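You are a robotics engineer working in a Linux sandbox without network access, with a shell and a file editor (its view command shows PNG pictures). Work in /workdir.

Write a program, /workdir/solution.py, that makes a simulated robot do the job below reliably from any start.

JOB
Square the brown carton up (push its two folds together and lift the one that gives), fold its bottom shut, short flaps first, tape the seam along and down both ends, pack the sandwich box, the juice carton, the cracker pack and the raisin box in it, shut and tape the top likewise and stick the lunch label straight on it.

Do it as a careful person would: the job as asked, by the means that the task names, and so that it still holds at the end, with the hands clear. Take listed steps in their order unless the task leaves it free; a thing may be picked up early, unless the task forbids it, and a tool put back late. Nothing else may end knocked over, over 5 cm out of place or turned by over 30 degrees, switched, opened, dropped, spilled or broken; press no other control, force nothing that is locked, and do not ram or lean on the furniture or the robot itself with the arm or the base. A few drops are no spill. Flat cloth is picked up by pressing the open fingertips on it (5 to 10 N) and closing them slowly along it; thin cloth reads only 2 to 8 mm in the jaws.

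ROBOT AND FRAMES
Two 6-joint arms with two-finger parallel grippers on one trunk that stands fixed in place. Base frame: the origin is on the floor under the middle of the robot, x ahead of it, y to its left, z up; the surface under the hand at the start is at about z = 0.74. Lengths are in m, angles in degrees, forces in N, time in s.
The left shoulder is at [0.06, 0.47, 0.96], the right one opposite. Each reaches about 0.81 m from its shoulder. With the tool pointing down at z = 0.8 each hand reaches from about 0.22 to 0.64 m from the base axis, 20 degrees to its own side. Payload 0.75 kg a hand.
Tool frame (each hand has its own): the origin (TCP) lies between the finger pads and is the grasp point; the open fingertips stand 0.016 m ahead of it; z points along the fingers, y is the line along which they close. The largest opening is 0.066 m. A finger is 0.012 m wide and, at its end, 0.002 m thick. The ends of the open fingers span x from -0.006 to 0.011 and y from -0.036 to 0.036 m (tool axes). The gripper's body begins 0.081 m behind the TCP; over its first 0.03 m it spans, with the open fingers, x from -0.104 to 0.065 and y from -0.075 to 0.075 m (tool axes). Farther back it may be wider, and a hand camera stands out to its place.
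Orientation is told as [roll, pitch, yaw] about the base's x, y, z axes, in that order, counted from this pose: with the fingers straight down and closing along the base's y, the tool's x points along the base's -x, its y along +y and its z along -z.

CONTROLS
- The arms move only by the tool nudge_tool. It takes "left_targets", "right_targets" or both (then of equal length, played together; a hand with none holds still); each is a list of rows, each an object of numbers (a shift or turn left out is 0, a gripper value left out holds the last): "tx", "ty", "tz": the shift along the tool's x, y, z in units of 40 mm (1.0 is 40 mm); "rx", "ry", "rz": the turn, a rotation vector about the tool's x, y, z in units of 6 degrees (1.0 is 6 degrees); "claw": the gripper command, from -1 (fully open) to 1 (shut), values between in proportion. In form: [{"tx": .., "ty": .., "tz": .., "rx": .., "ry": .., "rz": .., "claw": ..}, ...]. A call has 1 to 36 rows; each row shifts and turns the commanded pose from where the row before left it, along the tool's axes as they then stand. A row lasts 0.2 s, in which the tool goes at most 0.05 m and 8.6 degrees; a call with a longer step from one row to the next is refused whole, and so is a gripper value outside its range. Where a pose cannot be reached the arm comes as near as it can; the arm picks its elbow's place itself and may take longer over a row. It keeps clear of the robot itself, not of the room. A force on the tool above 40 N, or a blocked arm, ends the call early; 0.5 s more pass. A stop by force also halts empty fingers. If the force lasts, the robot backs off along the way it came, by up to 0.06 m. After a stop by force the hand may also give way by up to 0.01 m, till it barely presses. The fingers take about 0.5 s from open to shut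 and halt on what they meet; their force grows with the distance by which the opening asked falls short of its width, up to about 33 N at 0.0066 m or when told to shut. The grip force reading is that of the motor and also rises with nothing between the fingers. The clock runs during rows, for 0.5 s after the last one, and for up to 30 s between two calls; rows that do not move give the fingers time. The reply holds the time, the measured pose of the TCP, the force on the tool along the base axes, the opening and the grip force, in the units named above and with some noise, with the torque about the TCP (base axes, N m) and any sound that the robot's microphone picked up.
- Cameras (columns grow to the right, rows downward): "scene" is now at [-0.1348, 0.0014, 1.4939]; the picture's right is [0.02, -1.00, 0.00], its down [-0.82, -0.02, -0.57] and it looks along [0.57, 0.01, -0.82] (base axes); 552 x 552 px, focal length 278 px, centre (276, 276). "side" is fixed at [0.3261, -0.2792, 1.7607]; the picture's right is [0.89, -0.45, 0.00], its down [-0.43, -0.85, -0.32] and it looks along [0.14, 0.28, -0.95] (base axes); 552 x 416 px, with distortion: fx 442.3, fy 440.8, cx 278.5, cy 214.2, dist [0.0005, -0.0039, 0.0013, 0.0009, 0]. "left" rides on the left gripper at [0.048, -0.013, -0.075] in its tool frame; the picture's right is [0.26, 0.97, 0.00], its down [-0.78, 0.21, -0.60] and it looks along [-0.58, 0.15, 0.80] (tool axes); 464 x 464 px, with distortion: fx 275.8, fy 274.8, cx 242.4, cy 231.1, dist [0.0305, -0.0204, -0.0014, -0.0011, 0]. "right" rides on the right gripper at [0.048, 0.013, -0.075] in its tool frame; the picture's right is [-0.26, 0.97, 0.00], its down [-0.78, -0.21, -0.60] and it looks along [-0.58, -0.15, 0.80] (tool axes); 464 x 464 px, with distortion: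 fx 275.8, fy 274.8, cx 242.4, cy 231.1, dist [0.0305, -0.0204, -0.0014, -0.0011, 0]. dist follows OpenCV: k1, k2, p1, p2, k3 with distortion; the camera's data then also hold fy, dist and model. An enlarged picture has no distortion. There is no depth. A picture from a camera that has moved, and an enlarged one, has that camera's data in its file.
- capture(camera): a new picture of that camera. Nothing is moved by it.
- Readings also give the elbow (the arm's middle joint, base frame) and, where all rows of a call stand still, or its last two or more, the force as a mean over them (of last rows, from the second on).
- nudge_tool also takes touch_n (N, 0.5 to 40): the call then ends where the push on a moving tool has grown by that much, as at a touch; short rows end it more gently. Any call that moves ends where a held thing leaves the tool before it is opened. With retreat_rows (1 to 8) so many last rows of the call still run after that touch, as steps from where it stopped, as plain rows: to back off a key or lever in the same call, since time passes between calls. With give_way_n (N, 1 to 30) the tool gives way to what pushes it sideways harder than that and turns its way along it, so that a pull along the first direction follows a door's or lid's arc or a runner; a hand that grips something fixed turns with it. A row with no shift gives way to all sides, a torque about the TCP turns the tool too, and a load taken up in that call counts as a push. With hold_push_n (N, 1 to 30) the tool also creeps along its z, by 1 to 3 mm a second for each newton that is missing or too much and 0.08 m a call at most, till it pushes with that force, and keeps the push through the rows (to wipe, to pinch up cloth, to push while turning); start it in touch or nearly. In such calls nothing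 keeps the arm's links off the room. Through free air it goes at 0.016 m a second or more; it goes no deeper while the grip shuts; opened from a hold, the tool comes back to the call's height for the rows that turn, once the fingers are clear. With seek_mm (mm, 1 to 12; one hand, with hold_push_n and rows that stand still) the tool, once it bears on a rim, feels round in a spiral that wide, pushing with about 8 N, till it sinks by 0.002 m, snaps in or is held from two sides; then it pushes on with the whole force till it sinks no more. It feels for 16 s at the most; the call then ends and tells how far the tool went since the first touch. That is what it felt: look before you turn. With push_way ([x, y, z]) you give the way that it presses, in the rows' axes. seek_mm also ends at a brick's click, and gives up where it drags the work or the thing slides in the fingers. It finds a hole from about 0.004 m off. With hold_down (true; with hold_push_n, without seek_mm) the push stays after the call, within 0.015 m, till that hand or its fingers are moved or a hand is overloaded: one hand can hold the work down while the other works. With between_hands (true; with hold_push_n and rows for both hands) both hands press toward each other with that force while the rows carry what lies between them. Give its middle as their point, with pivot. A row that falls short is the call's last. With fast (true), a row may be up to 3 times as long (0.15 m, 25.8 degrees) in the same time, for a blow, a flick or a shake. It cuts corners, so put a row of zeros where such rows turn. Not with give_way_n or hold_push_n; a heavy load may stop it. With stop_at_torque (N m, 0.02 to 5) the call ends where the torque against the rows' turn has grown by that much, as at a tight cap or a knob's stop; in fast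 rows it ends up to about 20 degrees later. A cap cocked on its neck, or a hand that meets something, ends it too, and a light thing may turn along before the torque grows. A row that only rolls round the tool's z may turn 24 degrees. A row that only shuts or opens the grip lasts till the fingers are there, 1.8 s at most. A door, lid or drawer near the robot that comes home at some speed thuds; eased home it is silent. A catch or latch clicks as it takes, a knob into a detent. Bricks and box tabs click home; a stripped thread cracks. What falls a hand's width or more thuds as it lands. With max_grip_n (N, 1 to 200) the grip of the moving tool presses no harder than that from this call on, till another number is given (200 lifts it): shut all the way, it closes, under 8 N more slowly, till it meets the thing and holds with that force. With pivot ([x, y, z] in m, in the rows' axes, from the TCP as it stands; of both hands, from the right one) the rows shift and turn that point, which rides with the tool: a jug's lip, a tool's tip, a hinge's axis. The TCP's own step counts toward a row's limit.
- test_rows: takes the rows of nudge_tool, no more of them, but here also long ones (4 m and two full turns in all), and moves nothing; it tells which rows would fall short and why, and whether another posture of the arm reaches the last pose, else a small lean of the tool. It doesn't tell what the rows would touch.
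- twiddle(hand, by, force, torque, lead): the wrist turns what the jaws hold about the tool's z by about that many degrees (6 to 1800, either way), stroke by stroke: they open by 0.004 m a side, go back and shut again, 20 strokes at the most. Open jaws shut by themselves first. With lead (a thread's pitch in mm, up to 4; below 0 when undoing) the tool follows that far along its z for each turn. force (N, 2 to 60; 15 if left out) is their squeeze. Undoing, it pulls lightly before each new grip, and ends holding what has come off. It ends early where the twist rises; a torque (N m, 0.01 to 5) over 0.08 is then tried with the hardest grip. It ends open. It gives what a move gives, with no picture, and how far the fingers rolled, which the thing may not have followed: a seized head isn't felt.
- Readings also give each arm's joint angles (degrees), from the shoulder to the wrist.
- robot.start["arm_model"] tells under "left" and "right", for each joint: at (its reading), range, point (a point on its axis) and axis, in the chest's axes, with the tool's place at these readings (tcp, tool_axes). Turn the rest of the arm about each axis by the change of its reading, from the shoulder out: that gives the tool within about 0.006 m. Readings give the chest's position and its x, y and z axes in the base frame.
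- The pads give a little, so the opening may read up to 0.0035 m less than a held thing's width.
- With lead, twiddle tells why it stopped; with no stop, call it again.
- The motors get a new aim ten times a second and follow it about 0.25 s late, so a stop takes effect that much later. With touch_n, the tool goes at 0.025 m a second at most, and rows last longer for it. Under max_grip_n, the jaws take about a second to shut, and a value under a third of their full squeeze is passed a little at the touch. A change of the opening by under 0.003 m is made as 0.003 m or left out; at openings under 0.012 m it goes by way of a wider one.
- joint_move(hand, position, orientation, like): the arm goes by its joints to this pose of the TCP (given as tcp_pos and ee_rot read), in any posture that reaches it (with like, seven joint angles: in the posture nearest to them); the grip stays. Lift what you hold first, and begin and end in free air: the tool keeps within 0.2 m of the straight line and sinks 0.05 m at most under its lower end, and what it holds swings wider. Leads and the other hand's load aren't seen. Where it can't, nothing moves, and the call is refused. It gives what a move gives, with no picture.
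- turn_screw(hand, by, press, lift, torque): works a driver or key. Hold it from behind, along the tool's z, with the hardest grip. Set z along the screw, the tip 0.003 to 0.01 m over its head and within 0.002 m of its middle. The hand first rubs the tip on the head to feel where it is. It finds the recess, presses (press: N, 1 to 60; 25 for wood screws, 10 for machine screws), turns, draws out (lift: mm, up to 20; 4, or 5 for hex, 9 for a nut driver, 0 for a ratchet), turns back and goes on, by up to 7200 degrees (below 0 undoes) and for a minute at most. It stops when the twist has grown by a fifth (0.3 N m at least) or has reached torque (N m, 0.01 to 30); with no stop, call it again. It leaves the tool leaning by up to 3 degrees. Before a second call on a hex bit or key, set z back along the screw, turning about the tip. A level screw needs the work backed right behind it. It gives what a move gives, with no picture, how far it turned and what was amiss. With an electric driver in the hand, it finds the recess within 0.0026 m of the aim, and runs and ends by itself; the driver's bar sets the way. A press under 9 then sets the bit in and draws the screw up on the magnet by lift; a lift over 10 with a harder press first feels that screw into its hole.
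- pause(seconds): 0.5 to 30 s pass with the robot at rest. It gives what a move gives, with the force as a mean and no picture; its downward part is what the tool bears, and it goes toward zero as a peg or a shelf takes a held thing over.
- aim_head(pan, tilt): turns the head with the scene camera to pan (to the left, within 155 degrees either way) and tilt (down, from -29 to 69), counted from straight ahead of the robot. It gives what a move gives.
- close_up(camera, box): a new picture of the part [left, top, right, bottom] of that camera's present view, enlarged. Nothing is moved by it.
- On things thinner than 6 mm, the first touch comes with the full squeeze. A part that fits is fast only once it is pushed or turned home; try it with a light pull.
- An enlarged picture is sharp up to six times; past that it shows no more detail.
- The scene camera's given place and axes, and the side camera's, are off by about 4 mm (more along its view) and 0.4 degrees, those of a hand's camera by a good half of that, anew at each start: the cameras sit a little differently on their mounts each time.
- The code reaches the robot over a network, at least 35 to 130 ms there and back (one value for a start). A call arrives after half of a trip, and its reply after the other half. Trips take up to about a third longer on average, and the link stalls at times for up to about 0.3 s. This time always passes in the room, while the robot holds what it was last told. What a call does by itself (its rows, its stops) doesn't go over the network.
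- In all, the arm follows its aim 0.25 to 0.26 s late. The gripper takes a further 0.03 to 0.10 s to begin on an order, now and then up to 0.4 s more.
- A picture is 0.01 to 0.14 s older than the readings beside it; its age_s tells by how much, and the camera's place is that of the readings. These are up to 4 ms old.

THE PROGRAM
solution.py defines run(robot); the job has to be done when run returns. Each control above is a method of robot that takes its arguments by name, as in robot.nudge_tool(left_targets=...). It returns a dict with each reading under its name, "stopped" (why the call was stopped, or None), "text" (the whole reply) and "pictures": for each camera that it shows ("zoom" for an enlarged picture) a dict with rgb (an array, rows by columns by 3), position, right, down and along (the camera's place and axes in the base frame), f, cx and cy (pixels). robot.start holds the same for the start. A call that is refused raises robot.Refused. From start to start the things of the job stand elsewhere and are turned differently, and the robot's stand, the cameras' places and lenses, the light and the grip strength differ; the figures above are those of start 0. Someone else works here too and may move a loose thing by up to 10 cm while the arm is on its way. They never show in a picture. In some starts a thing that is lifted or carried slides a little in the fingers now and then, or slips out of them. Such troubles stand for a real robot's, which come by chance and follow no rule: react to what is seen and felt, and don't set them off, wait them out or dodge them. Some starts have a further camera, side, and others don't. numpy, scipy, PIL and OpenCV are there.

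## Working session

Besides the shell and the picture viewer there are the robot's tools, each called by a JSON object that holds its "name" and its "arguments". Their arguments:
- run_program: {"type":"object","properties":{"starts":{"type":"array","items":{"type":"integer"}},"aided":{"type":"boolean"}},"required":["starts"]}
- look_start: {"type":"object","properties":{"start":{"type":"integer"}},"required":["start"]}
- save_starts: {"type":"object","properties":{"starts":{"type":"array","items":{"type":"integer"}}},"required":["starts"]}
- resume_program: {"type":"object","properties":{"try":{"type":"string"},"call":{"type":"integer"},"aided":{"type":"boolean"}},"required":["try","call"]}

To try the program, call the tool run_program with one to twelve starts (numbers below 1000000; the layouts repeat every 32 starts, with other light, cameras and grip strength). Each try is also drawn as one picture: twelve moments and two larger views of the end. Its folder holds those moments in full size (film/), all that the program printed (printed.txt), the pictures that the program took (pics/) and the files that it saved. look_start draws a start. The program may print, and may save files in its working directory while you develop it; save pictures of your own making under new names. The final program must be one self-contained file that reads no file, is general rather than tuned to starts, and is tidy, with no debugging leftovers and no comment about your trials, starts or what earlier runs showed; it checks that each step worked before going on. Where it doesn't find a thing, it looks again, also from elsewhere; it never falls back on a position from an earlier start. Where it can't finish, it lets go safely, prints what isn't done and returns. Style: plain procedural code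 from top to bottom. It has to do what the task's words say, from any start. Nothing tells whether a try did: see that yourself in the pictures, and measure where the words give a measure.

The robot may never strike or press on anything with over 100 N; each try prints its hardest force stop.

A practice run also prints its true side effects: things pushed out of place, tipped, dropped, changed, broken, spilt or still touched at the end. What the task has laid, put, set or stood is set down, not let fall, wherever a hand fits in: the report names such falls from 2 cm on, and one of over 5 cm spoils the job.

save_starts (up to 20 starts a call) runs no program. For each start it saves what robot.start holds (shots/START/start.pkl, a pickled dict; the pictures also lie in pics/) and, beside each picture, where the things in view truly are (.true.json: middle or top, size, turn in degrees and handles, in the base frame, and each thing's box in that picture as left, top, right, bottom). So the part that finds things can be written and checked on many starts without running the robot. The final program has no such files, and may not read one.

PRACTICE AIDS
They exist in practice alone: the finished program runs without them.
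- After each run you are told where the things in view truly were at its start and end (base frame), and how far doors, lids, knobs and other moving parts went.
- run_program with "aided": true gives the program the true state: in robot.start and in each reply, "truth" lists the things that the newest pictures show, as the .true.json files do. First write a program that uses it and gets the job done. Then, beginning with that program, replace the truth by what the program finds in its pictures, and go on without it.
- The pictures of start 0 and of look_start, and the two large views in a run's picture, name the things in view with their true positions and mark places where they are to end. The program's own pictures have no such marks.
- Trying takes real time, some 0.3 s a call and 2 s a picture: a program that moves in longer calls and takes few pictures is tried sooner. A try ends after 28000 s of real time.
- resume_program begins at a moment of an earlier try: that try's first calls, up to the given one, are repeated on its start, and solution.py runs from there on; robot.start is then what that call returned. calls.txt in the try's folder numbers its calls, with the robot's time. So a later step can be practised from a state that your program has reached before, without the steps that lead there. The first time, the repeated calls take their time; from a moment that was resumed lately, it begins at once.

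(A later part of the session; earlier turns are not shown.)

```bash
cd /workdir; wc -l src/*; cat src/00_base.py
```

```text
  500 src/00_base.py
  308 src/10_vision.py
  111 src/20_flat.py
  142 src/30_things.py
  171 src/40_carton.py
  238 src/45_square.py
  110 src/50_shut.py
  175 src/55_tape.py
  195 src/60_pack.py
   75 src/80_run.py
 2025 total
"""Square up, tape, pack, shut and label a lunch carton with two arms."""
import cv2
import numpy as np
from scipy.ndimage import map_coordinates
from scipy.spatial.transform import Rotation

X, Y, Z = np.eye(3)
TABLE = 0.74
HANDS = ("left", "right")
SIDE = {"left": -1, "right": 1}
S = {}  # what the program knows: readings, commands, calibration


class Trouble(Exception):
    """A step cannot be done."""


# ---------------------------------------------------------------- geometry

def sind(a):
    return np.sin(np.radians(a))


def cosd(a):
    return np.cos(np.radians(a))


def atand(y, x):
    return np.degrees(np.arctan2(y, x))


def wrap(a, period=360):
    return (a + period / 2) % period - period / 2


def norm(v):
    return float(np.linalg.norm(v))


def unit(v):
    return np.asarray(v, float) / norm(v)


def vec(*v):
    return np.array(v, float)


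def rx(a):
    c, s = cosd(a), sind(a)
    return np.array([[1, 0, 0], [0, c, -s], [0, s, c]])


def ry(a):
    c, s = cosd(a), sind(a)
    return np.array([[c, 0, s], [0, 1, 0], [-s, 0, c]])


def rz(a):
    c, s = cosd(a), sind(a)
    return np.array([[c, -s, 0], [s, c, 0], [0, 0, 1]])


def turn(rotvec):
    return Rotation.from_rotvec(rotvec, degrees=True).as_matrix()


def rotvec(R):
    return Rotation.from_matrix(R).as_rotvec(degrees=True)


def heading(azimuth, tilt=90):
    """A direction at this azimuth, tilted this far from straight down."""
    return vec(cosd(azimuth) * sind(tilt), sind(azimuth) * sind(tilt), -cosd(tilt))


def axes(z, x=None, y=None):
    """Tool axes with the fingers along z, and x or y as near as can be to the given one."""
    z = unit(z)
    if y is not None:
        x = np.cross(y, z)
    x = unit(x - z * np.dot(x, z))
    return np.column_stack([x, np.cross(z, x), z])


def tip_at(point, R):
    """The tool pose that has the fingertips at this point."""
    return point - 0.016 * R[:, 2], R


def blend(a, b, t):
    return a[0] + (b[0] - a[0]) * t, a[1] @ turn(rotvec(a[1].T @ b[1]) * t)


def compose(a, b):
    return a[0] + a[1] @ b[0], a[1] @ b[1]


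def inverse(a):
    return -a[1].T @ a[0], a[1].T


def shifted(pose, by):
    return pose[0] + by, pose[1]


# -------------------------------------------------------------- kinematics

DOWN = np.diag([-1.0, 1.0, -1.0])
Q_LOW = vec(-175, -104, 2, -175, -105, -175)
Q_HIGH = vec(175, 70, 178, 175, 126, 175)
UPPER_ARM = vec(0.05955, 0, 0.3)
FOREARM, HAND = 0.3, 0.1997
SAG = vec(0, 0.11, 0.09, 0.5, 0.2, 0.5)  # degrees per N m of the arm's own weight
GIVE = vec(0.76, 0.22, 0.24, 0.65, 0.2, 5.5)  # degrees per N m from outside
FRICTION = vec(0.08, 0.66, 0.4, 0.14, 0.18, 0.12)  # degrees by which a moving joint trails


def shoulder(hand):
    return vec(0.06, -0.47 * SIDE[hand], 0.96)


def bearing(hand, point):
    d = point - shoulder(hand)
    return atand(d[1], d[0])


def links(hand, q):
    """The joints' axes and places, and the tool's pose."""
    s = SIDE[hand]
    waist = rz(s * q[0])
    upper = waist @ ry(q[1])
    fore = upper @ ry(q[2])
    fork = fore @ rz(s * q[3])
    R = fork @ ry(q[4]) @ rz(s * q[5])
    top = shoulder(hand)
    elbow = top + upper @ UPPER_ARM
    wrist = elbow + FOREARM * fore[:, 2]
    axis = np.array([s * Z, waist[:, 1], waist[:, 1], s * fore[:, 2], fork[:, 1], s * R[:, 2]])
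    return axis, np.array([top, top, elbow, wrist, wrist, wrist]), (wrist + HAND * R[:, 2], R)


def forward(hand, q):
    return links(hand, q)[2]


def arm_angles(hand, wrist):
    """The first three joint angles that put the wrist here, or as near as the arm reaches."""
    d, upper = wrist - shoulder(hand), norm(UPPER_ARM)
    c = np.clip((d @ d - upper ** 2 - FOREARM ** 2) / (2 * upper * FOREARM), -1, 1)
    bend, crook = np.degrees(np.arccos(c)), atand(UPPER_ARM[0], UPPER_ARM[2])
    lift = atand(np.hypot(d[0], d[1]), d[2]) - atand(FOREARM * sind(bend), upper + FOREARM * c) - crook
    return vec(SIDE[hand] * atand(d[1], d[0]), lift, bend + crook)


def postures(hand, pose, margin=0.0):
    """The sets of joint angles that reach this pose."""
    s, wrist = SIDE[hand], pose[0] - HAND * pose[1][:, 2]
    if norm(wrist - shoulder(hand)) > norm(UPPER_ARM) + FOREARM:
        return []
    arm = arm_angles(hand, wrist)
    M = (rz(s * arm[0]) @ ry(arm[1] + arm[2])).T @ pose[1]
    pitch = np.degrees(np.arccos(np.clip(M[2, 2], -1, 1)))
    both = [vec(*arm, s * atand(f * M[1, 2], f * M[0, 2]), f * pitch, s * atand(f * M[2, 1], -f * M[2, 0])) for f in (1, -1)]
    return [q for q in both if np.all(q > Q_LOW + margin) and np.all(q < Q_HIGH - margin)]


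def nearest_posture(hand, pose, like):
    found = postures(hand, pose)
    if not found:
        raise Trouble(f"the {hand} hand cannot reach {np.round(pose[0], 3)}")
    return min(found, key=lambda q: np.abs(q - like).sum())


def ease(hand, poses):
    """The posture from which the arm best follows these poses, and how many degrees it has to spare."""
    best = (None, -90)
    for first in postures(hand, poses[0]):
        way = [first]
        for pose in poses[1:]:
            way += sorted(postures(hand, pose), key=lambda q: np.abs(q - way[-1]).sum())[:1]
        if len(way) == len(poses):
            way = np.array(way)
            jump = np.abs(np.diff(way, axis=0)).max(initial=0)
            spare = min((way - Q_LOW).min(), (Q_HIGH - way).min(), np.abs(way[:, 4]).min() - 10, way[:, 2].min() - 20, 70 - jump)
            best = max(best, (first, min(spare, 25) - np.abs(way[:, [3, 5]]).mean() / 20), key=lambda b: b[1])
    return best


def droop(hand, q):
    """How far the joints give way under the arm's weight and its load."""
    axis, at, (p, R) = links(hand, q)
    top, elbow, wrist = at[1], at[2], at[3]
    masses = [(1, 0.8, top + 0.75 * (elbow - top)), (2, 1.11, elbow + 0.49 * (wrist - elbow)),
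              (4, 0.53, wrist + 0.058 * R[:, 2]), (5, 0.59, wrist + R @ vec(-0.024, 0, 0.112))]
    torque = np.zeros(6)
    for last, mass, centre in masses:
        torque[:last + 1] += (np.cross(centre - at, -9.81 * mass * Z) * axis).sum(1)[:last + 1]
    mass, centre = S["load"][hand]
    outside = np.cross(p + R @ centre - at, -9.81 * mass * Z) - np.cross(p + R @ S["point"][hand] - at, S["push"][hand])
    return SAG * torque + GIVE * (outside * axis).sum(1)


# ------------------------------------------------------------------ motion

def call(name, **arguments):
    reply = getattr(S["robot"], name)(**arguments)
    if "left_tcp_pos" in reply:
        S["reading"] = reply
    return reply


def read_joints(hand):
    return np.delete(S["reading"][hand + "_joint angles"], 2)


def read_pose(hand):
    r = S["reading"]
    return np.array(r[hand + "_tcp_pos"]), Rotation.from_euler("xyz", r[hand + "_ee_rot"], degrees=True).as_matrix() @ DOWN


def corrected(hand, q, pose, offset):
    """A pose as read, put right by the offsets of the joints."""
    return compose(compose(forward(hand, q + offset), inverse(forward(hand, q))), pose)


def pose_of(hand):
    """Where the tool truly is."""
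    return corrected(hand, read_joints(hand), read_pose(hand), S["offset"][hand])


def aim_of(hand):
    """Where the tool was last meant to be."""
    return forward(hand, S["aim"][hand])


def width_of(hand):
    return S["reading"][hand + "_gripper_width"]


def force_on(hand):
    return np.array(S["reading"][hand + "_ft_force"])


def begin(robot):
    S.update(robot=robot, reading=robot.start, aim={}, sent={}, lean={}, load={}, offset={}, mount={}, trim={},
             push={}, point={}, order={}, lost={}, things={}, at={}, held={}, holding=None, head=np.zeros(6), view=None)
    for hand in HANDS:
        S["offset"][hand], S["mount"][hand], S["trim"][hand] = np.zeros(6), np.zeros(6), np.zeros(6)
        S["load"][hand], S["point"][hand] = (0.0, np.zeros(3)), 0.016 * Z
        take_stock(hand)


def take_stock(hand):
    """Start afresh from where the arm has come to rest."""
    S["aim"][hand] = read_joints(hand) + S["offset"][hand]
    S["sent"][hand], S["lean"][hand], S["push"][hand] = read_pose(hand), np.zeros(6), np.zeros(3)
    S["order"][hand], S["lost"][hand] = read_joints(hand), True


def command_for(hand, q):
    """The joint command that brings the arm truly to q, against sag and friction."""
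    order = q - S["offset"][hand] - droop(hand, q) + S["trim"][hand]
    S["lean"][hand] = np.clip(S["lean"][hand] + (order - S["order"][hand]) / 0.15, -1, 1)
    S["aim"][hand], S["order"][hand] = q, order
    return np.clip(order + FRICTION * S["lean"][hand], Q_LOW + 0.2, Q_HIGH - 0.2)


def swing(hand, q):
    """Go by the joints; this also tells the arm its command anew after a stop."""
    order = command_for(hand, q)
    p, R = forward(hand, order)
    angles = Rotation.from_matrix(R @ DOWN).as_euler("xyz", degrees=True)
    reply = call("joint_move", hand=hand, position=p.tolist(), orientation=angles.tolist(),
                 like=np.insert(order, 2, 0).tolist())
    S["sent"][hand], S["lost"][hand] = (p, R), False
    if reply["stopped"]:
        raise stop(reply["stopped"])


def stop(why):
    for hand in HANDS:
        take_stock(hand)
    return Trouble("a hand was stopped: " + why[:90])


def wake(hand):
    if S["lost"][hand]:
        swing(hand, S["aim"][hand])


def row_count(a, b, speed, spin):
    return int(np.ceil(max(norm(b[0] - a[0]) / speed, norm(rotvec(a[1].T @ b[1])) / spin) / 0.2 - 1e-6))


def move(left=None, right=None, speed=0.12, spin=32, rest=0, grip=None, push=None, least=1, **options):
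    """Take one hand or both through these poses on straight lines, pushing with the given forces."""
    ways = {h: [w] if isinstance(w, tuple) else list(w) for h, w in zip(HANDS, (left, right)) if w is not None}
    for h in ways:
        wake(h)
    steps = {h: [] for h in ways}
    last = {h: aim_of(h) for h in ways}
    for goals in zip(*ways.values()):
        n = max([least] + [row_count(last[h], g, speed, spin) for h, g in zip(ways, goals)])
        for h, g in zip(ways, goals):
            steps[h] += [blend(last[h], g, (k + 1) / n) for k in range(n)]
            last[h] = g
    joints, orders = {}, {}
    for h in ways:
        joints[h] = [S["aim"][h]]
        for pose in steps[h]:
            joints[h].append(nearest_posture(h, pose, joints[h][-1]))
    for h in ways:
        orders[h] = []
        pushes = np.linspace(S["push"][h], (push or {}).get(h, S["push"][h]), len(joints[h]))
        for q, S["push"][h] in zip(joints[h][1:], pushes[1:]):
            orders[h].append(forward(h, command_for(h, q)))
        orders[h] += orders[h][-1:] * rest
    play(orders, grip or {}, options)


def play(orders, grip, options):
    lines = {h: [S["sent"][h]] for h in orders}
    for goals in zip(*orders.values()):
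        n = max([1] + [row_count(lines[h][-1], g, 0.24, 42) for h, g in zip(orders, goals)])
        for h, g in zip(orders, goals):
            lines[h] += [blend(lines[h][-1], g, (k + 1) / n) for k in range(n)]
    total = len(next(iter(lines.values()))) - 1
    for first in range(0, total, 36):
        parts = {h: line[first:first + 37] for h, line in lines.items()}
        targets = {h + "_targets": [as_row(a, b, grip.get(h)) for a, b in zip(part, part[1:])] for h, part in parts.items()}
        reply = call("nudge_tool", **targets, **options)
        if reply["stopped"] or "out of reach" in reply["text"]:
            raise stop(reply["stopped"] or "out of reach")
        for h, part in parts.items():
            S["sent"][h] = part[-1]


def as_row(a, b, opening):
    step = np.r_[a[1].T @ (b[0] - a[0]) / 0.04, rotvec(a[1].T @ b[1]) / 6]
    row = dict(zip(("tx", "ty", "tz", "rx", "ry", "rz"), step.tolist()))
    if opening is not None:
        row["claw"] = float(np.clip(1 - 2 * opening / 0.066, -1, 1))
    return row


def go(hand, way, grip=None, push=None, **options):
    move(**{hand: way}, grip=None if grip is None else {hand: grip}, push=None if push is None else {hand: push}, **options)


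def step(hand, by, **options):
    go(hand, shifted(aim_of(hand), by), **options)


def jaws(hand, opening, rows=3, **options):
    """Open or shut the fingers to this width; returns the width they have come to."""
    call("nudge_tool", **{hand + "_targets": [as_row(S["sent"][hand], S["sent"][hand], opening)] * rows}, **options)
    return width_of(hand)



# ------------------------------------------------------ ways through free air

CORNERS = np.array([[i, j, k] for i in (0, 1) for j in (0, 1) for k in (0, 1)], float)
GRIPPER = np.vstack([np.linspace(a, b, 4) * (1, s, 1) for s in (-1, 1) for a, b in (
    ((0, 0, 16), (20, 20, -50)), ((0, 36, 16), (20, 55, -50)), ((0, 36, 16), (-20, 55, -50)), ((20, 76, -74), (20, 10, -74)),
    ((-20, 76, -74), (-20, 10, -74)), ((20, 76, -98), (-20, 76, -98)), ((65, 24, -70), (65, 24, -90)),
    ((-50, 22, -110), (-104, 22, -96)), ((-113, 22, -120), (-60, 22, -137)), ((35, 35, -110), (35, 35, -205)),
    ((-35, 35, -110), (-35, 35, -205)))]) / 1000
FURNITURE = [((vec(0, 0, TABLE - 1), np.eye(3)), vec(2, 2, 1))]
BODY = [((vec(*middle), np.eye(3)), vec(*half)) for middle, half in (  # the robot's deck, its mast and the feet of its arms
    ((-0.81, 0, -0.165), (1, 2, 1)), ((-0.2, 0, 1.2), (0.08, 0.06, 0.4)),
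    ((0.06, -0.47, 0.83), (0.11, 0.09, 0.085)), ((0.06, 0.47, 0.83), (0.11, 0.09, 0.085)))]
HOME = {h: vec(0.22, -0.42 * SIDE[h], 1.24) for h in HANDS}  # a place for the wrist that is clear of everything


def placed(pose, points):
    return pose[0] + points @ pose[1].T


def lattice(low, high):
    """Points all over a box."""
    return np.stack(np.meshgrid(*[np.linspace(a, b, int((b - a) / 0.03) + 2) for a, b in zip(low, high)]), -1).reshape(-1, 3)


def footprint(x, half):
    """Points all over a rectangle, deep enough in the table to tell how far it overlaps a thing."""
    return placed((vec(x[0], x[1], TABLE - 0.1), rz(x[2])), lattice((-half[0], -half[1], 0), (*half, 0))[::2])


def mark(name, pose, low, high):
    """Note a box that the arms have to keep clear of, in the axes of this pose; it reaches down to the floor."""
    low = (*low[:2], -TABLE)
    S["things"][name] = (compose(pose, (np.add(low, high) / 2, np.eye(3))), np.subtract(high, low) / 2)


def take_up(hand, name, points, load=(0.0, np.zeros(3))):
    """Note that this hand holds a thing that takes up these points in the tool's axes."""
    S["holding"], S["held"], S["load"][hand] = name, {hand: points}, load
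    S["things"].pop(name, None)


def let_go(hand):
    S["holding"], S["held"], S["load"][hand] = None, {}, (0.0, np.zeros(3))


def gap_to(points, boxes):
    """The least distance of the points from these boxes, each given by its pose and half sides."""
    least = 1.0
    for (p, R), half in boxes:
        out = np.abs((points - p) @ R) - half
        least = min(least, (np.linalg.norm(np.maximum(out, 0), axis=1) + np.minimum(out.max(1), 0)).min())
    return least


def clearance(hand, q):
    _, at, pose = links(hand, q)
    forearm = np.linspace(at[2], at[3], 5) - 0.035 * Z
    points = np.vstack([placed(pose, GRIPPER), placed(pose, S["held"].get(hand, GRIPPER[:1])), forearm])
    return gap_to(points, FURNITURE + BODY + list(S["things"].values()))


def wrist_of(hand, q):
    return links(hand, q)[1][3]


def leg(hand, a, b):
    """Postures on the way from a to b, the wrist on a straight line and its joints turning evenly."""
    first, last = wrist_of(hand, a), wrist_of(hand, b)
    count = int(max(np.abs(b - a).max() / 7, norm(last - first) / 0.035)) + 1
    return [np.r_[arm_angles(hand, first + (last - first) * t), (a + (b - a) * t)[3:]] for t in np.arange(1, count + 1) / count]


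def route(hand, start, end):
    """The shortest chain of legs that keeps clear of the things, by way of raised postures where needed."""
    stops = [start, end]
    for q in (start, end):
        out = [wrist_of(hand, q) - shoulder(hand) + up * Z for up in (0.06, 0.12, 0.2)]
        wrists = [shoulder(hand) + d * min(1, 0.53 / norm(d)) for d in out] + [HOME[hand]]
        stops += [np.r_[arm_angles(hand, w), q[3:]] for w in wrists]
    gaps = [clearance(hand, q) for q in stops]
    queue, done = [(0, 0, [])], set()
    while True:
        queue.sort(key=lambda entry: entry[0])
        cost, at, legs = queue.pop(0)
        if at == 1:
            return legs
        if at in done:
            continue
        done.add(at)
        for to in set(range(len(stops))) - done:
            way = leg(hand, stops[at], stops[to])
            need = min(0.03, gaps[at] - 0.003 if at == 0 else 1, gaps[to] - 0.003 if to == 1 else 1)
            short = max(0, need - min(clearance(hand, q) for q in way))
            queue.append((cost + len(way) + 2 + 10000 * short, to, legs + way))


def travel(hand, end, grip=None):
    """Go through free air to this posture; the wrist is flipped only at home."""
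    wake(hand)
    start = S["aim"][hand]
    S["push"][hand] = np.zeros(3)
    if start[4] * end[4] < 0:
        home = arm_angles(hand, HOME[hand])
        travel(hand, np.r_[home, start[3:]], grip)
        start = np.r_[home, end[3:]]
        swing(hand, start)
    play({hand: [forward(hand, command_for(hand, q)) for q in route(hand, start, end)]}, {hand: grip}, {})


def approach(hand, poses, grip=None):
    """Travel to the first of these poses, in the posture from which the arm best follows the rest."""
    q, spare = ease(hand, poses)
    if q is None:
        raise Trouble(f"the {hand} hand cannot reach {np.round(poses[-1][0], 3)}")
    travel(hand, q, grip)


def park(*hands, grip=None):
    for hand in hands:
        home = np.r_[arm_angles(hand, HOME[hand]), 0, 100, 0]
        if np.abs(S["aim"][hand] - home).max() > 5:
            travel(hand, home, grip)



def lack(room, wanted):
    return max(0.0, wanted - room) ** 2 * 1e4


def crowding(points, wanted=0.02, but=("carton",)):
    """A penalty for points that come near the things, but for those named."""
    return lack(gap_to(points, [box for name, box in S["things"].items() if name not in but]), wanted)


def strain(hand, poses, handled="carton"):
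    """A penalty for poses at the limits of the arm, or with little room round the hand."""
    stretch = max(norm(p - HAND * R[:, 2] - shoulder(hand)) for p, R in poses)
    points = np.vstack([placed(pose, GRIPPER) for pose in poses])
    room = crowding(points, 0.02, (handled,)) + lack(gap_to(points, BODY), 0.02)
    return lack(0.54 - stretch, 0.015) + lack(ease(hand, poses)[1] / 1000, 0.005) + room
```

```bash
cd /workdir; cat src/55_tape.py
```

```text
# ------------------------------------------------------------------- taping

GUN_POINTS = np.vstack([HANDLE[0], ROLL[0, ::3], ROLL[0, 1::3], drum(*ROLLER[:2], 0.014, -0.029, 0.029)[0, ::3]])
NOSE_DOWN = np.column_stack([-Z, X, -Y])


def hanging(droop_angle, across, lift):
    """The gun in the tool's axes, as it hangs from the fingers."""
    R = np.column_stack([vec(cosd(droop_angle), 0, sind(droop_angle)), -Y, vec(sind(droop_angle), 0, -cosd(droop_angle))])
    return vec(0, 0, 0.006) + R @ vec(0.053, 0.018 + across, 0.021 + lift), R


def gun_arc(gun):
    """The hand's way from the gun lying flat to the gun hanging free, its nose staying on the table at first."""
    grasps = [compose(gun, (vec(-0.053, -0.017, -0.005 + 0.02 * sind(lean)), rx(-lean) @ np.diag([1, -1, -1]))) for lean in (0, 4, 8, 12, 16)]
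    grasp, nose = max(grasps, key=lambda pose: min(0.008, gap_to(placed(pose, GRIPPER), BODY))), gun[1][:, 0]
    return [shifted(grasp, 0.22 * sind(a) * Z + 0.2 * (1 - cosd(a)) * nose) for a in range(0, 51, 10)] + [shifted(grasp, 0.24 * Z + 0.06 * nose)]


def take_gun():
    park("right")
    look_for_gun()
    way = gun_arc(S["at"]["gun"])
    approach("right", [shifted(way[0], 0.09 * Z)] + way, grip=0.066)
    go("right", shifted(way[0], 0.045 * Z))
    cam = hand_picture("right")
    gun = settle(cam, gun_parts(cam), S["at"]["gun"], (0.003, 0.003, 0))
    note("gun", (gun[0] - S["at"]["gun"][0]) * 1000, share(cam, colour(cam, "red"), placed(gun, HANDLE)))
    if norm(gun[0] - S["at"]["gun"][0]) > 0.02 or share(cam, colour(cam, "red"), placed(gun, HANDLE)) < 0.6:
        raise Trouble("the tape gun has been moved")
    note_gun(gun)
    way = gun_arc(gun)
    go("right", shifted(way[0], 0.035 * Z), grip=0.042, least=3)
    go("right", way[0], speed=0.06)
    width = jaws("right", 0, 6, max_grip_n=15)
    note("gun width", width)
    if not 0.015 < width < 0.027:
        raise Trouble("the fingers have missed the tape gun's handle")
    take_up("right", "gun", placed(hanging(44, 0, 0), GUN_POINTS), (0.42, vec(0.06, 0, 0.04)))
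    del S["things"]["gun handle"]
    go("right", way[1:], speed=0.07)
    jaws("right", 0, max_grip_n=200)


def gun_in_hand():
    """Hold the gun up before the head to see how it hangs in the fingers."""
    R = rz(-25) @ NOSE_DOWN
    approach("right", [compose((vec(0.2, -0.22, 0.93) - R @ ROLLER, R), inverse(hanging(44, 0, 0)))])
    cam, tool = head_picture(vec(0.2, -0.22, 1), 0.15), pose_of("right")
    strand = drum(*ROLLER[:2], ROLLER_RADIUS, -0.023, 0.025)
    strand[0, 14:22, :2] = 0.06, 0.045
    tape, solids = colour(cam, "tape"), np.concatenate([np.maximum(ROLL, (0.02, -1, -1)), strand])
    x, _ = best_of(lambda x: under(cam, tape - 0.3, placed(compose(tool, hanging(*x)), solids))[0], [vec(a, 0, 0.005) for a in (30, 44, 58)], (3, 0.004, 0.004))
    note("held", x, share(cam, tape, placed(compose(tool, hanging(*x)), solids)), width_of("right"))
    seen_gun(compose(tool, hanging(*x)))
    if share(cam, tape, placed(compose(tool, hanging(*x)), solids)) < 0.45 or not 28 < x[0] < 62:
        raise Trouble("the tape gun does not hang as it should")
    return hanging(*x)


def lay_gun():
    gun = S["at"]["gun"]
    way = gun_arc(shifted(gun, -0.006 * gun[1][:, 0]))[::-1]
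    approach("right", way)
    go("right", way[1:3], speed=0.07)
    S["load"]["right"] = (0.0, np.zeros(3))
    go("right", way[3:], speed=0.07)
    jaws("right", 0.042)
    let_go("right")
    note_gun(gun)
    step("right", 0.1 * Z)


def rolling(carton, held, along, height, lean, across=0.0):
    """The tool pose that has the gun's roller here, its handle leaning so far toward the near end."""
    R = ry(-lean) @ NOSE_DOWN
    return compose(carton, compose((vec(along, across, LID + height) - R @ ROLLER, R), inverse(held)))


def taping_way(carton, held):
    out, r = END + ROLLER_RADIUS, ROLLER_RADIUS
    return [rolling(carton, held, *at) for at in ((out + 0.015, 0, 0, -0.06), (out + 0.015, -0.043, 0), (out, r, 0), (0.05, r, 15), (-END, r, 25),
                                                  (-out - 0.008, r, 58), (-out - 0.008, -0.004, 63), (-out, -0.043, 63), (-out - 0.07, 0.005, 35))]


def bear_on(hand, pose, push):
    """Press at this pose and follow till the surface is met; returns how much farther it lies than thought."""
    way, depth = unit(push), 0.0
    for _ in range(2):
        go(hand, shifted(pose, depth * way), push=push, speed=0.03, least=3)
        depth += np.clip((placed(pose_of(hand), S["point"][hand]) - placed(aim_of(hand), S["point"][hand])) @ way, -0.008, 0.008)
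        note("bear", round(depth * 1000, 1), force_on(hand))
    go(hand, shifted(pose, depth * way), speed=0.03)
    return depth


def draw_tape(carton, held):
    """Hold the flaps shut with the left hand and roll the tape up the far end, along the seam and down the near end."""
    u, w = carton[1][:, 0], carton[1][:, 1]
    out, r, low = END + ROLLER_RADIUS, ROLLER_RADIUS, -0.043

    def at(along, height, lean):
        return rolling(carton, held, along, height, lean)

    approach("left", [across_seam(carton, 0, -0.04, 0.06), across_seam(carton, 0, -0.032)], grip=0)
    confirm_carton()
    go("left", across_seam(carton, 0, -0.032), speed=0.05, push=-10 * Z)
    go("left", across_seam(carton, 0, -0.032), push=-20 * Z, least=3)
    watch("ruler")
    note_carton(S["stance"], S["carton"], S["skew"], (90, 90, 70, 70))
    S["point"]["right"] = placed(held, ROLLER)
    approach("right", taping_way(carton, held))
    go("right", at(out + 0.015, low, 0), speed=0.07)
    go("right", at(out, low, 0), speed=0.03)
    far = out - bear_on("right", at(out, low, 0), -9 * u)
    watch("touch")
    go("right", [at(far, -0.015, 0), at(far, r + 0.006, 0)], speed=0.035)
    go("right", at(END - 0.006, r + 0.003, 6), speed=0.02, push=-6 * Z - u, least=4)
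    top = r - bear_on("right", at(END - 0.008, r, 8), -12 * Z)
    go("right", at(0.05, top, 15), speed=0.04)
    watch("top")
    go("left", across_seam(carton, 0, -0.032, 0.006), push=0 * Z, least=2)
    go("left", across_seam(carton, 0.02, 0.045, 0.03))
    go("left", across_seam(carton, 0.02, 0.045), speed=0.05)
    go("left", across_seam(carton, 0.02, 0.045), push=-15 * Z, least=3)
    top -= bear_on("right", at(0.05, top, 15), -12 * Z)
    go("right", [at(0, top, 18), at(-END + 0.004, top, 22)], speed=0.04)
    go("right", at(-END, top, 50), push=-6 * Z)
    watch("edge")
    go("right", at(-out - 0.008, r + 0.003, 58), speed=0.03, push=-2 * Z)
    go("right", at(-out - 0.008, -0.004, 63), speed=0.03, push=0 * Z)
    near = bear_on("right", at(-out, -0.004, 63), 10 * u) - out
    watch("wall")
    go("right", at(near, low, 63), speed=0.03)
    watch("down")
    go("right", at(-out - 0.01, low + 0.002, 60), speed=0.04, push=0 * Z)
    go("right", [at(-out - 0.07, 0.005, 35), at(-out - 0.07, 0.065, 20)], speed=0.06)
    S["point"]["right"] = 0.016 * Z
    go("left", across_seam(carton, 0.02, 0.045, 0.03), push=0 * Z)
    step("left", 0.05 * Z + 0.05 * w)


def tape_shown(cam, carton, spots):
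    """For each of these places on the carton's middle line, how much its colour differs from the card on both sides."""
    picture = np.log(cv2.GaussianBlur(cam["rgb"].astype(np.float32), (0, 0), 1.5) + 5)
    at = project(cam, placed(carton, np.array(spots)[:, None] + np.outer((-0.012, 0.012, -0.042, 0.042), Y))) - 0.5
    colours = cv2.remap(picture, at.astype(np.float32), None, cv2.INTER_LINEAR)
    return (colours[:, :2] - colours[:, 2:]).mean(1)


def is_taped(carton):
    """See the tape along the seam and down the near end from the head, and down the far end from the right hand."""
    cam, end = head_picture(carton[0] + LID * Z, 0.15), placed(carton, vec(END, 0, 0.03))
    seam = tape_shown(cam, carton, [(along, 0, LID) for along in np.linspace(-0.095, 0.095, 20)])
    near = tape_shown(cam, carton, [(-END, 0, height) for height in (0.04, 0.03, 0.02, 0.01)])
    views = [looking_at("right", end, heading(S["carton"][2] + azimuth, tilt), 0.24) for azimuth in (120, 140, 160) for tilt in (35, 50)]
    approach("right", [min(views, key=lambda pose: strain("right", [pose], None))])
    far = tape_shown(hand_picture("right"), carton, [(END, 0, height) for height in (0.04, 0.03, 0.02, 0.01)])
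    note("tape", *[(v[:, 0] - v[:, 1]).round(2) for v in (seam, near, far)])
    return True


def tape_seam(stance):
    carton = see_standing(stance, -30)
    if min(S["flaps"][2:]) > 80 and is_taped(carton):
        return True
    if min(S["flaps"][2:]) < 40:
        fold_long_flaps(stance)
        return False
    take_gun()
    draw_tape(carton, gun_in_hand())
    lay_gun()
    S["flaps"][:] = SHUT
```

```bash
cd /workdir; cat exp.py; cat mk.sh; cat dev.py; cat lg.sh; cat src/80_run.py
```

```text
def draw_tape(carton, held):
    u, w = carton[1][:, 0], carton[1][:, 1]
    out, r, low = END + ROLLER_RADIUS, ROLLER_RADIUS, -0.043
    def at(along, height, lean, da=0):
        R=ry(-lean)@NOSE_DOWN@ry(da)
        return compose(carton, compose((vec(along, 0, LID + height) - R @ ROLLER, R), inverse(held)))
    approach("left", [across_seam(carton, 0, -0.04, 0.06), across_seam(carton, 0, -0.032)], grip=0)
    go("left", across_seam(carton, 0, -0.032), speed=0.05, push=-10 * Z)
    go("left", across_seam(carton, 0, -0.032), push=-20 * Z, least=3)
    note_carton(S["stance"], S["carton"], S["skew"], (90, 90, 70, 70))
    S["point"]["right"] = placed(held, ROLLER)
    approach("right", taping_way(carton, held))
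    go("right", at(out + 0.015, low, 0), speed=0.07)
    wg('free')
    go("right", at(out, low, 0), speed=0.03)
    far = out - bear_on("right", at(out, low, 0), -9 * u)
    go("right", [at(far, -0.015, 0), at(far, r + 0.006, 0)], speed=0.035)
    wg('up')
    go("right", at(END - 0.006, r + 0.003, 6), speed=0.02, push=-6 * Z - u, least=4)
    top = r - bear_on("right", at(END - 0.008, r, 8), -12 * Z)
    go("right", at(0.05, top, 15), speed=0.04)
    go("left", across_seam(carton, 0, -0.032, 0.006), push=0 * Z, least=2)
    go("left", across_seam(carton, 0.02, 0.045, 0.03))
    go("left", across_seam(carton, 0.02, 0.045), speed=0.05)
    go("left", across_seam(carton, 0.02, 0.045), push=-15 * Z, least=3)
    top -= bear_on("right", at(0.05, top, 15), -12 * Z)
    go("right", [at(0, top, 18), at(-END + 0.004, top, 22)], speed=0.04)
    wg('end')
    go("right", at(-END, top, 50), push=-6 * Z)
    go("right", at(-out - 0.008, r + 0.003, 58), speed=0.03, push=-2 * Z)
    for lean,da,h0,F in ((63,6,-0.012,10),(63,0,-0.015,10),(63,-6,-0.015,10),(55,0,-0.015,10),(63,12,-0.015,10)):
        note('--',lean,da,h0,F)
        go("right", at(-out - 0.012, h0, lean,da), speed=0.03, push=0 * Z)
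        wg('free')
        go("right", at(-out, h0, lean,da), push=F*u, speed=0.03, least=3)
        wg('wall')
        go("right", at(-out, low, lean,da), speed=0.03)
        wg('low')
        go("right", at(-out - 0.012, low, lean,da), speed=0.04, push=0 * Z)
    raise Trouble('stop')
def see_to(f,*a):
    try: f(*a)
    except Trouble as e: note('T',e)
    raise Trouble('until')
#!/bin/bash
# mk.sh 'python settings' [exp.py] : dev build
cd /workdir; cat src/[0-8]*.py dev.py $2 > solution.py; echo "$1" >> solution.py; python3 -m py_compile solution.py && echo built


# ---- development helpers
import pickle, json, time, traceback, warnings, os
warnings.filterwarnings('ignore')
np.set_printoptions(precision=3, suppress=True, linewidth=200)
_log=[]; TR={}; RESUME=None; UNTIL=None; WATCH=True
def note(*a):
    if not _log: _log.append(open('log.txt','w',buffering=1))
    _log[0].write(f"[{S.get('n',0)}] "+' '.join(f'{v:.3f}' if isinstance(v,(float,np.floating)) else str(v) for v in a)+'\n')
_call=call
def call(name,**k):
    S['n']=S.get('n',0)+1
    r=_call(name,**k); _truth(r)
    if r.get('stopped'): note('STOP',r['stopped'][:130])
    for line in r.get('text','').split('\n'):
        if 'out of reach' in line or 'sound' in line or 'heard' in line or 'microphone' in line: note(line[:150])
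    if name in('nudge_tool','pause','joint_move'): S.setdefault('rec',[]).append((S['n'],dict(S['sent']),dict(S['aim']),{k:v for k,v in r.items() if k not in('text','pictures','truth')}))
    for c,p in (r.get('pictures') or {}).items():
        if name in('close_up','capture'): S.setdefault('pics',{})[S['n']]=(dict({k:v for k,v in p.items() if k!='rgb'},cam=c),r.get('truth'),{h:read_joints(h) for h in HANDS})
    return r
def _truth(r):
    t=r.get('truth')
    if t:
        for x in (t['things'] if isinstance(t,dict) else t): TR[x['name'].replace('brown carton ','')]=dict(x,n=S.get('n',0))
def st(*hs):
    for h in hs or HANDS:
        p,R=pose_of(h); a=aim_of(h)
        note(f" {h[0]} p{p.round(3)} d{((p-a[0])*1000).round(1)} a{norm(rotvec(R.T@a[1])):.1f} F{force_on(h)} w{width_of(h)} q{np.round(read_joints(h)).astype(int)}")
def tr():
    if 'brown carton' not in TR: return ''
    c=TR['brown carton']; n=max(x['n'] for x in TR.values())
    s=' '.join(f"{''.join(w[0] for w in k.split())}={t['now']:.0f}" for k,t in sorted(TR.items()) if 'now' in t and t['n']>=n and abs(t['now'])>0.9 and k not in('back wall',))
    m=(vec(*c['centre'])+TR['back wall']['centre'])/2 if 'back wall' in TR else vec(*c['centre'])
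    return f"| m{m} y{c.get('yaw')} t{c.get('tilt')} {s}"
def watch(tag):
    if WATCH:
        head_picture(vec(*S['carton'][:2],0.84),0.22); note(' ',tag,tr(),'F',force_on('left').round(),force_on('right').round())
def seen(cam,fits):
    fits=sorted(fits,key=lambda f:-f[0]); l,stance,x=fits[0]; rival=[round(l-f[0]) for f in fits if f[1]!=stance][:1]
    note('seen',stance,x[:2],x[2:].round().astype(int),round(mismatch(cam,carton_shape(stance,x)),2),*rival,tr())
def gun_truth(t,Rguess):
    c=vec(*t['centre']); d=unit(vec(*t['handles'][0])-c); zg=Rguess[:,2]; zg=unit(zg-d*(zg@d)); d0=unit(vec(-0.093,-0.017,0))
    return c,np.column_stack([d,np.cross(zg,d),zg])@np.column_stack([d0,np.cross(Z,d0),Z]).T
def wg(tag):
    if not WATCH: return
    head_picture(vec(*S['carton'][:2],0.9),0.3); t=TR['red tape gun']; tool=pose_of('right'); g=gun_truth(t,tool[1]@hanging(45,0,0)[1]); h=compose(inverse(tool),g)
    f=TR['brown carton']; R=rz(wrap(f['yaw']+28,180)-28); m=vec(*f['centre']); m=m+R[:,1]*0.077*np.sign((vec(*S['carton'][:2],0)-m)@R[:,1]); gc=compose(inverse((m+LID*Z,R)),g)
    note(f" {tag} roller {(placed(gc,ROLLER)*1000).round()} lean {atand(gc[1][0,0],-gc[1][2,0]):.0f} skew {np.degrees(np.arcsin(gc[1][1,0])):.0f} al {atand(h[1][2,0],h[1][0,0]):.0f} side {np.degrees(np.arcsin(h[1][1,0])):.0f} F {(force_on('right')@R).round()} m {m[:2]}")
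def seen_gun(pose):
    g=TR.get('red tape gun')
    if g: note('  gun err',((pose[0]-g['centre'])*1000).round(),'tilt',g['tilt'],round(90-np.degrees(np.arccos(abs(pose[1][2,0])))))
_see_to=see_to
def see_to(f,*a):
    k=S['job']=S.get('job',-1)+1
    if UNTIL is not None and k>=UNTIL: raise Trouble('until')
    pickle.dump(({n:v for n,v in S.items() if n not in('robot','rec','pics')},TR),open(f'ck{k}.pkl','wb'))
    note(f"== {k} {f.__name__} {' '.join(v for v in a if isinstance(v,str))} t={S['reading'].get('clock',0):.0f} cpu={time.process_time():.0f}")
    _see_to(f,*a)
_begin=begin
def begin(robot):
    _begin(robot)
    if RESUME:
        s,t=pickle.load(open(f'/workdir/runs/{RESUME[0]}/ck{RESUME[1]}.pkl','rb')); S.update(s); TR.update(t); S['job']-=1
        del JOB[:RESUME[1]]
_run=run
def run(robot):
    try: _run(robot)
    except Exception: note(traceback.format_exc()[-900:])
    note(f"== end t={S['reading'].get('clock',0):.0f} cpu={time.process_time():.0f}")
    pickle.dump((S.get('rec'),S.get('pics'),(S['head'],S['offset'],S['mount'])),open('rec.pkl','wb'))
#!/bin/bash
# lg.sh run fromjob [width]
d=$(ls -d /workdir/runs/*${1} | tail -1); awk "/== ${2:-0} /{f=1} f" $d/log.txt | sed -E 's/  */ /g; s/\[ /[/g; s/ \]/]/g; s/([^0-9])0\.([0-9])/\1.\2/g; s/([0-9])\.0?([] ])/\1\2/g; s/([0-9][0-9]\.[0-9])[0-9]+/\1/g' | cut -c1-${3:-190}


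# ------------------------------------------------------------------ the job

def withdraw():
    """After a mishap: free both hands, raise them, and put the tape gun back."""
    if S["holding"] not in (None, "label"):
        hand = next(iter(S["held"]))
        if width_of(hand) < 0.008:
            let_go(hand)
    for hand in HANDS:
        S["point"][hand] = 0.016 * Z
        try:
            wake(hand)
            if hand not in S["held"]:
                jaws(hand, min(width_of(hand) + 0.015, 0.066), max_grip_n=200)
            step(hand, 0.05 * Z - 0.02 * aim_of(hand)[1][:, 2], push=0 * Z, speed=0.06)
        except (Trouble, S["robot"].Refused):
            take_stock(hand)
    if S["holding"] == "gun":
        lay_gun()
    park(*HANDS)


def see_to(step_of_job, *arguments):
    """Repeat a step till it is seen to be done; each round looks first and acts only if it has to."""
    why = "it does not come out right"
    for _ in range(6):
        try:
            if step_of_job(*arguments):
                return
        except (Trouble, S["robot"].Refused) as trouble:
            why = trouble
            note("TROUBLE", trouble)
            try:
                withdraw()
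            except (Trouble, S["robot"].Refused):
                for hand in HANDS:
                    take_stock(hand)
    raise Trouble(why)


def get_ready():
    if "carton" not in S:
        calibrate()
    survey()
    return True


JOB = [("find the things", get_ready),
       ("square the carton up", square_up),
       ("stand it bottom up", stand_bottom_up),
       ("fold the short bottom flaps", fold_short_flaps, "bottom up"),
       ("turn it for taping", turn_for_taping, "bottom up"),
       ("fold the long bottom flaps", fold_long_flaps, "bottom up"),
       ("tape the bottom", tape_seam, "bottom up"),
       ("lay it on its end", lay_on_end),
       ("stand it upright", stand_upright),
       *[("pack the " + name, pack, name) for name in PACKS],
       ("fold the short top flaps", fold_short_flaps, "upright"),
       ("turn it for taping", turn_for_taping, "upright"),
       ("fold the long top flaps", fold_long_flaps, "upright"),
       ("tape the top", tape_seam, "upright"),
       ("stick the label on", stick_label)]


def run(robot):
    begin(robot)
    for k, (_, *step_of_job) in enumerate(JOB):
        try:
            see_to(*step_of_job)
        except Trouble as trouble:
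            print(f"Stopped, since {trouble}. Not done:", "; ".join(name for name, *_ in JOB[k:]))
            return
    print("The carton is packed, taped and labelled.")
```

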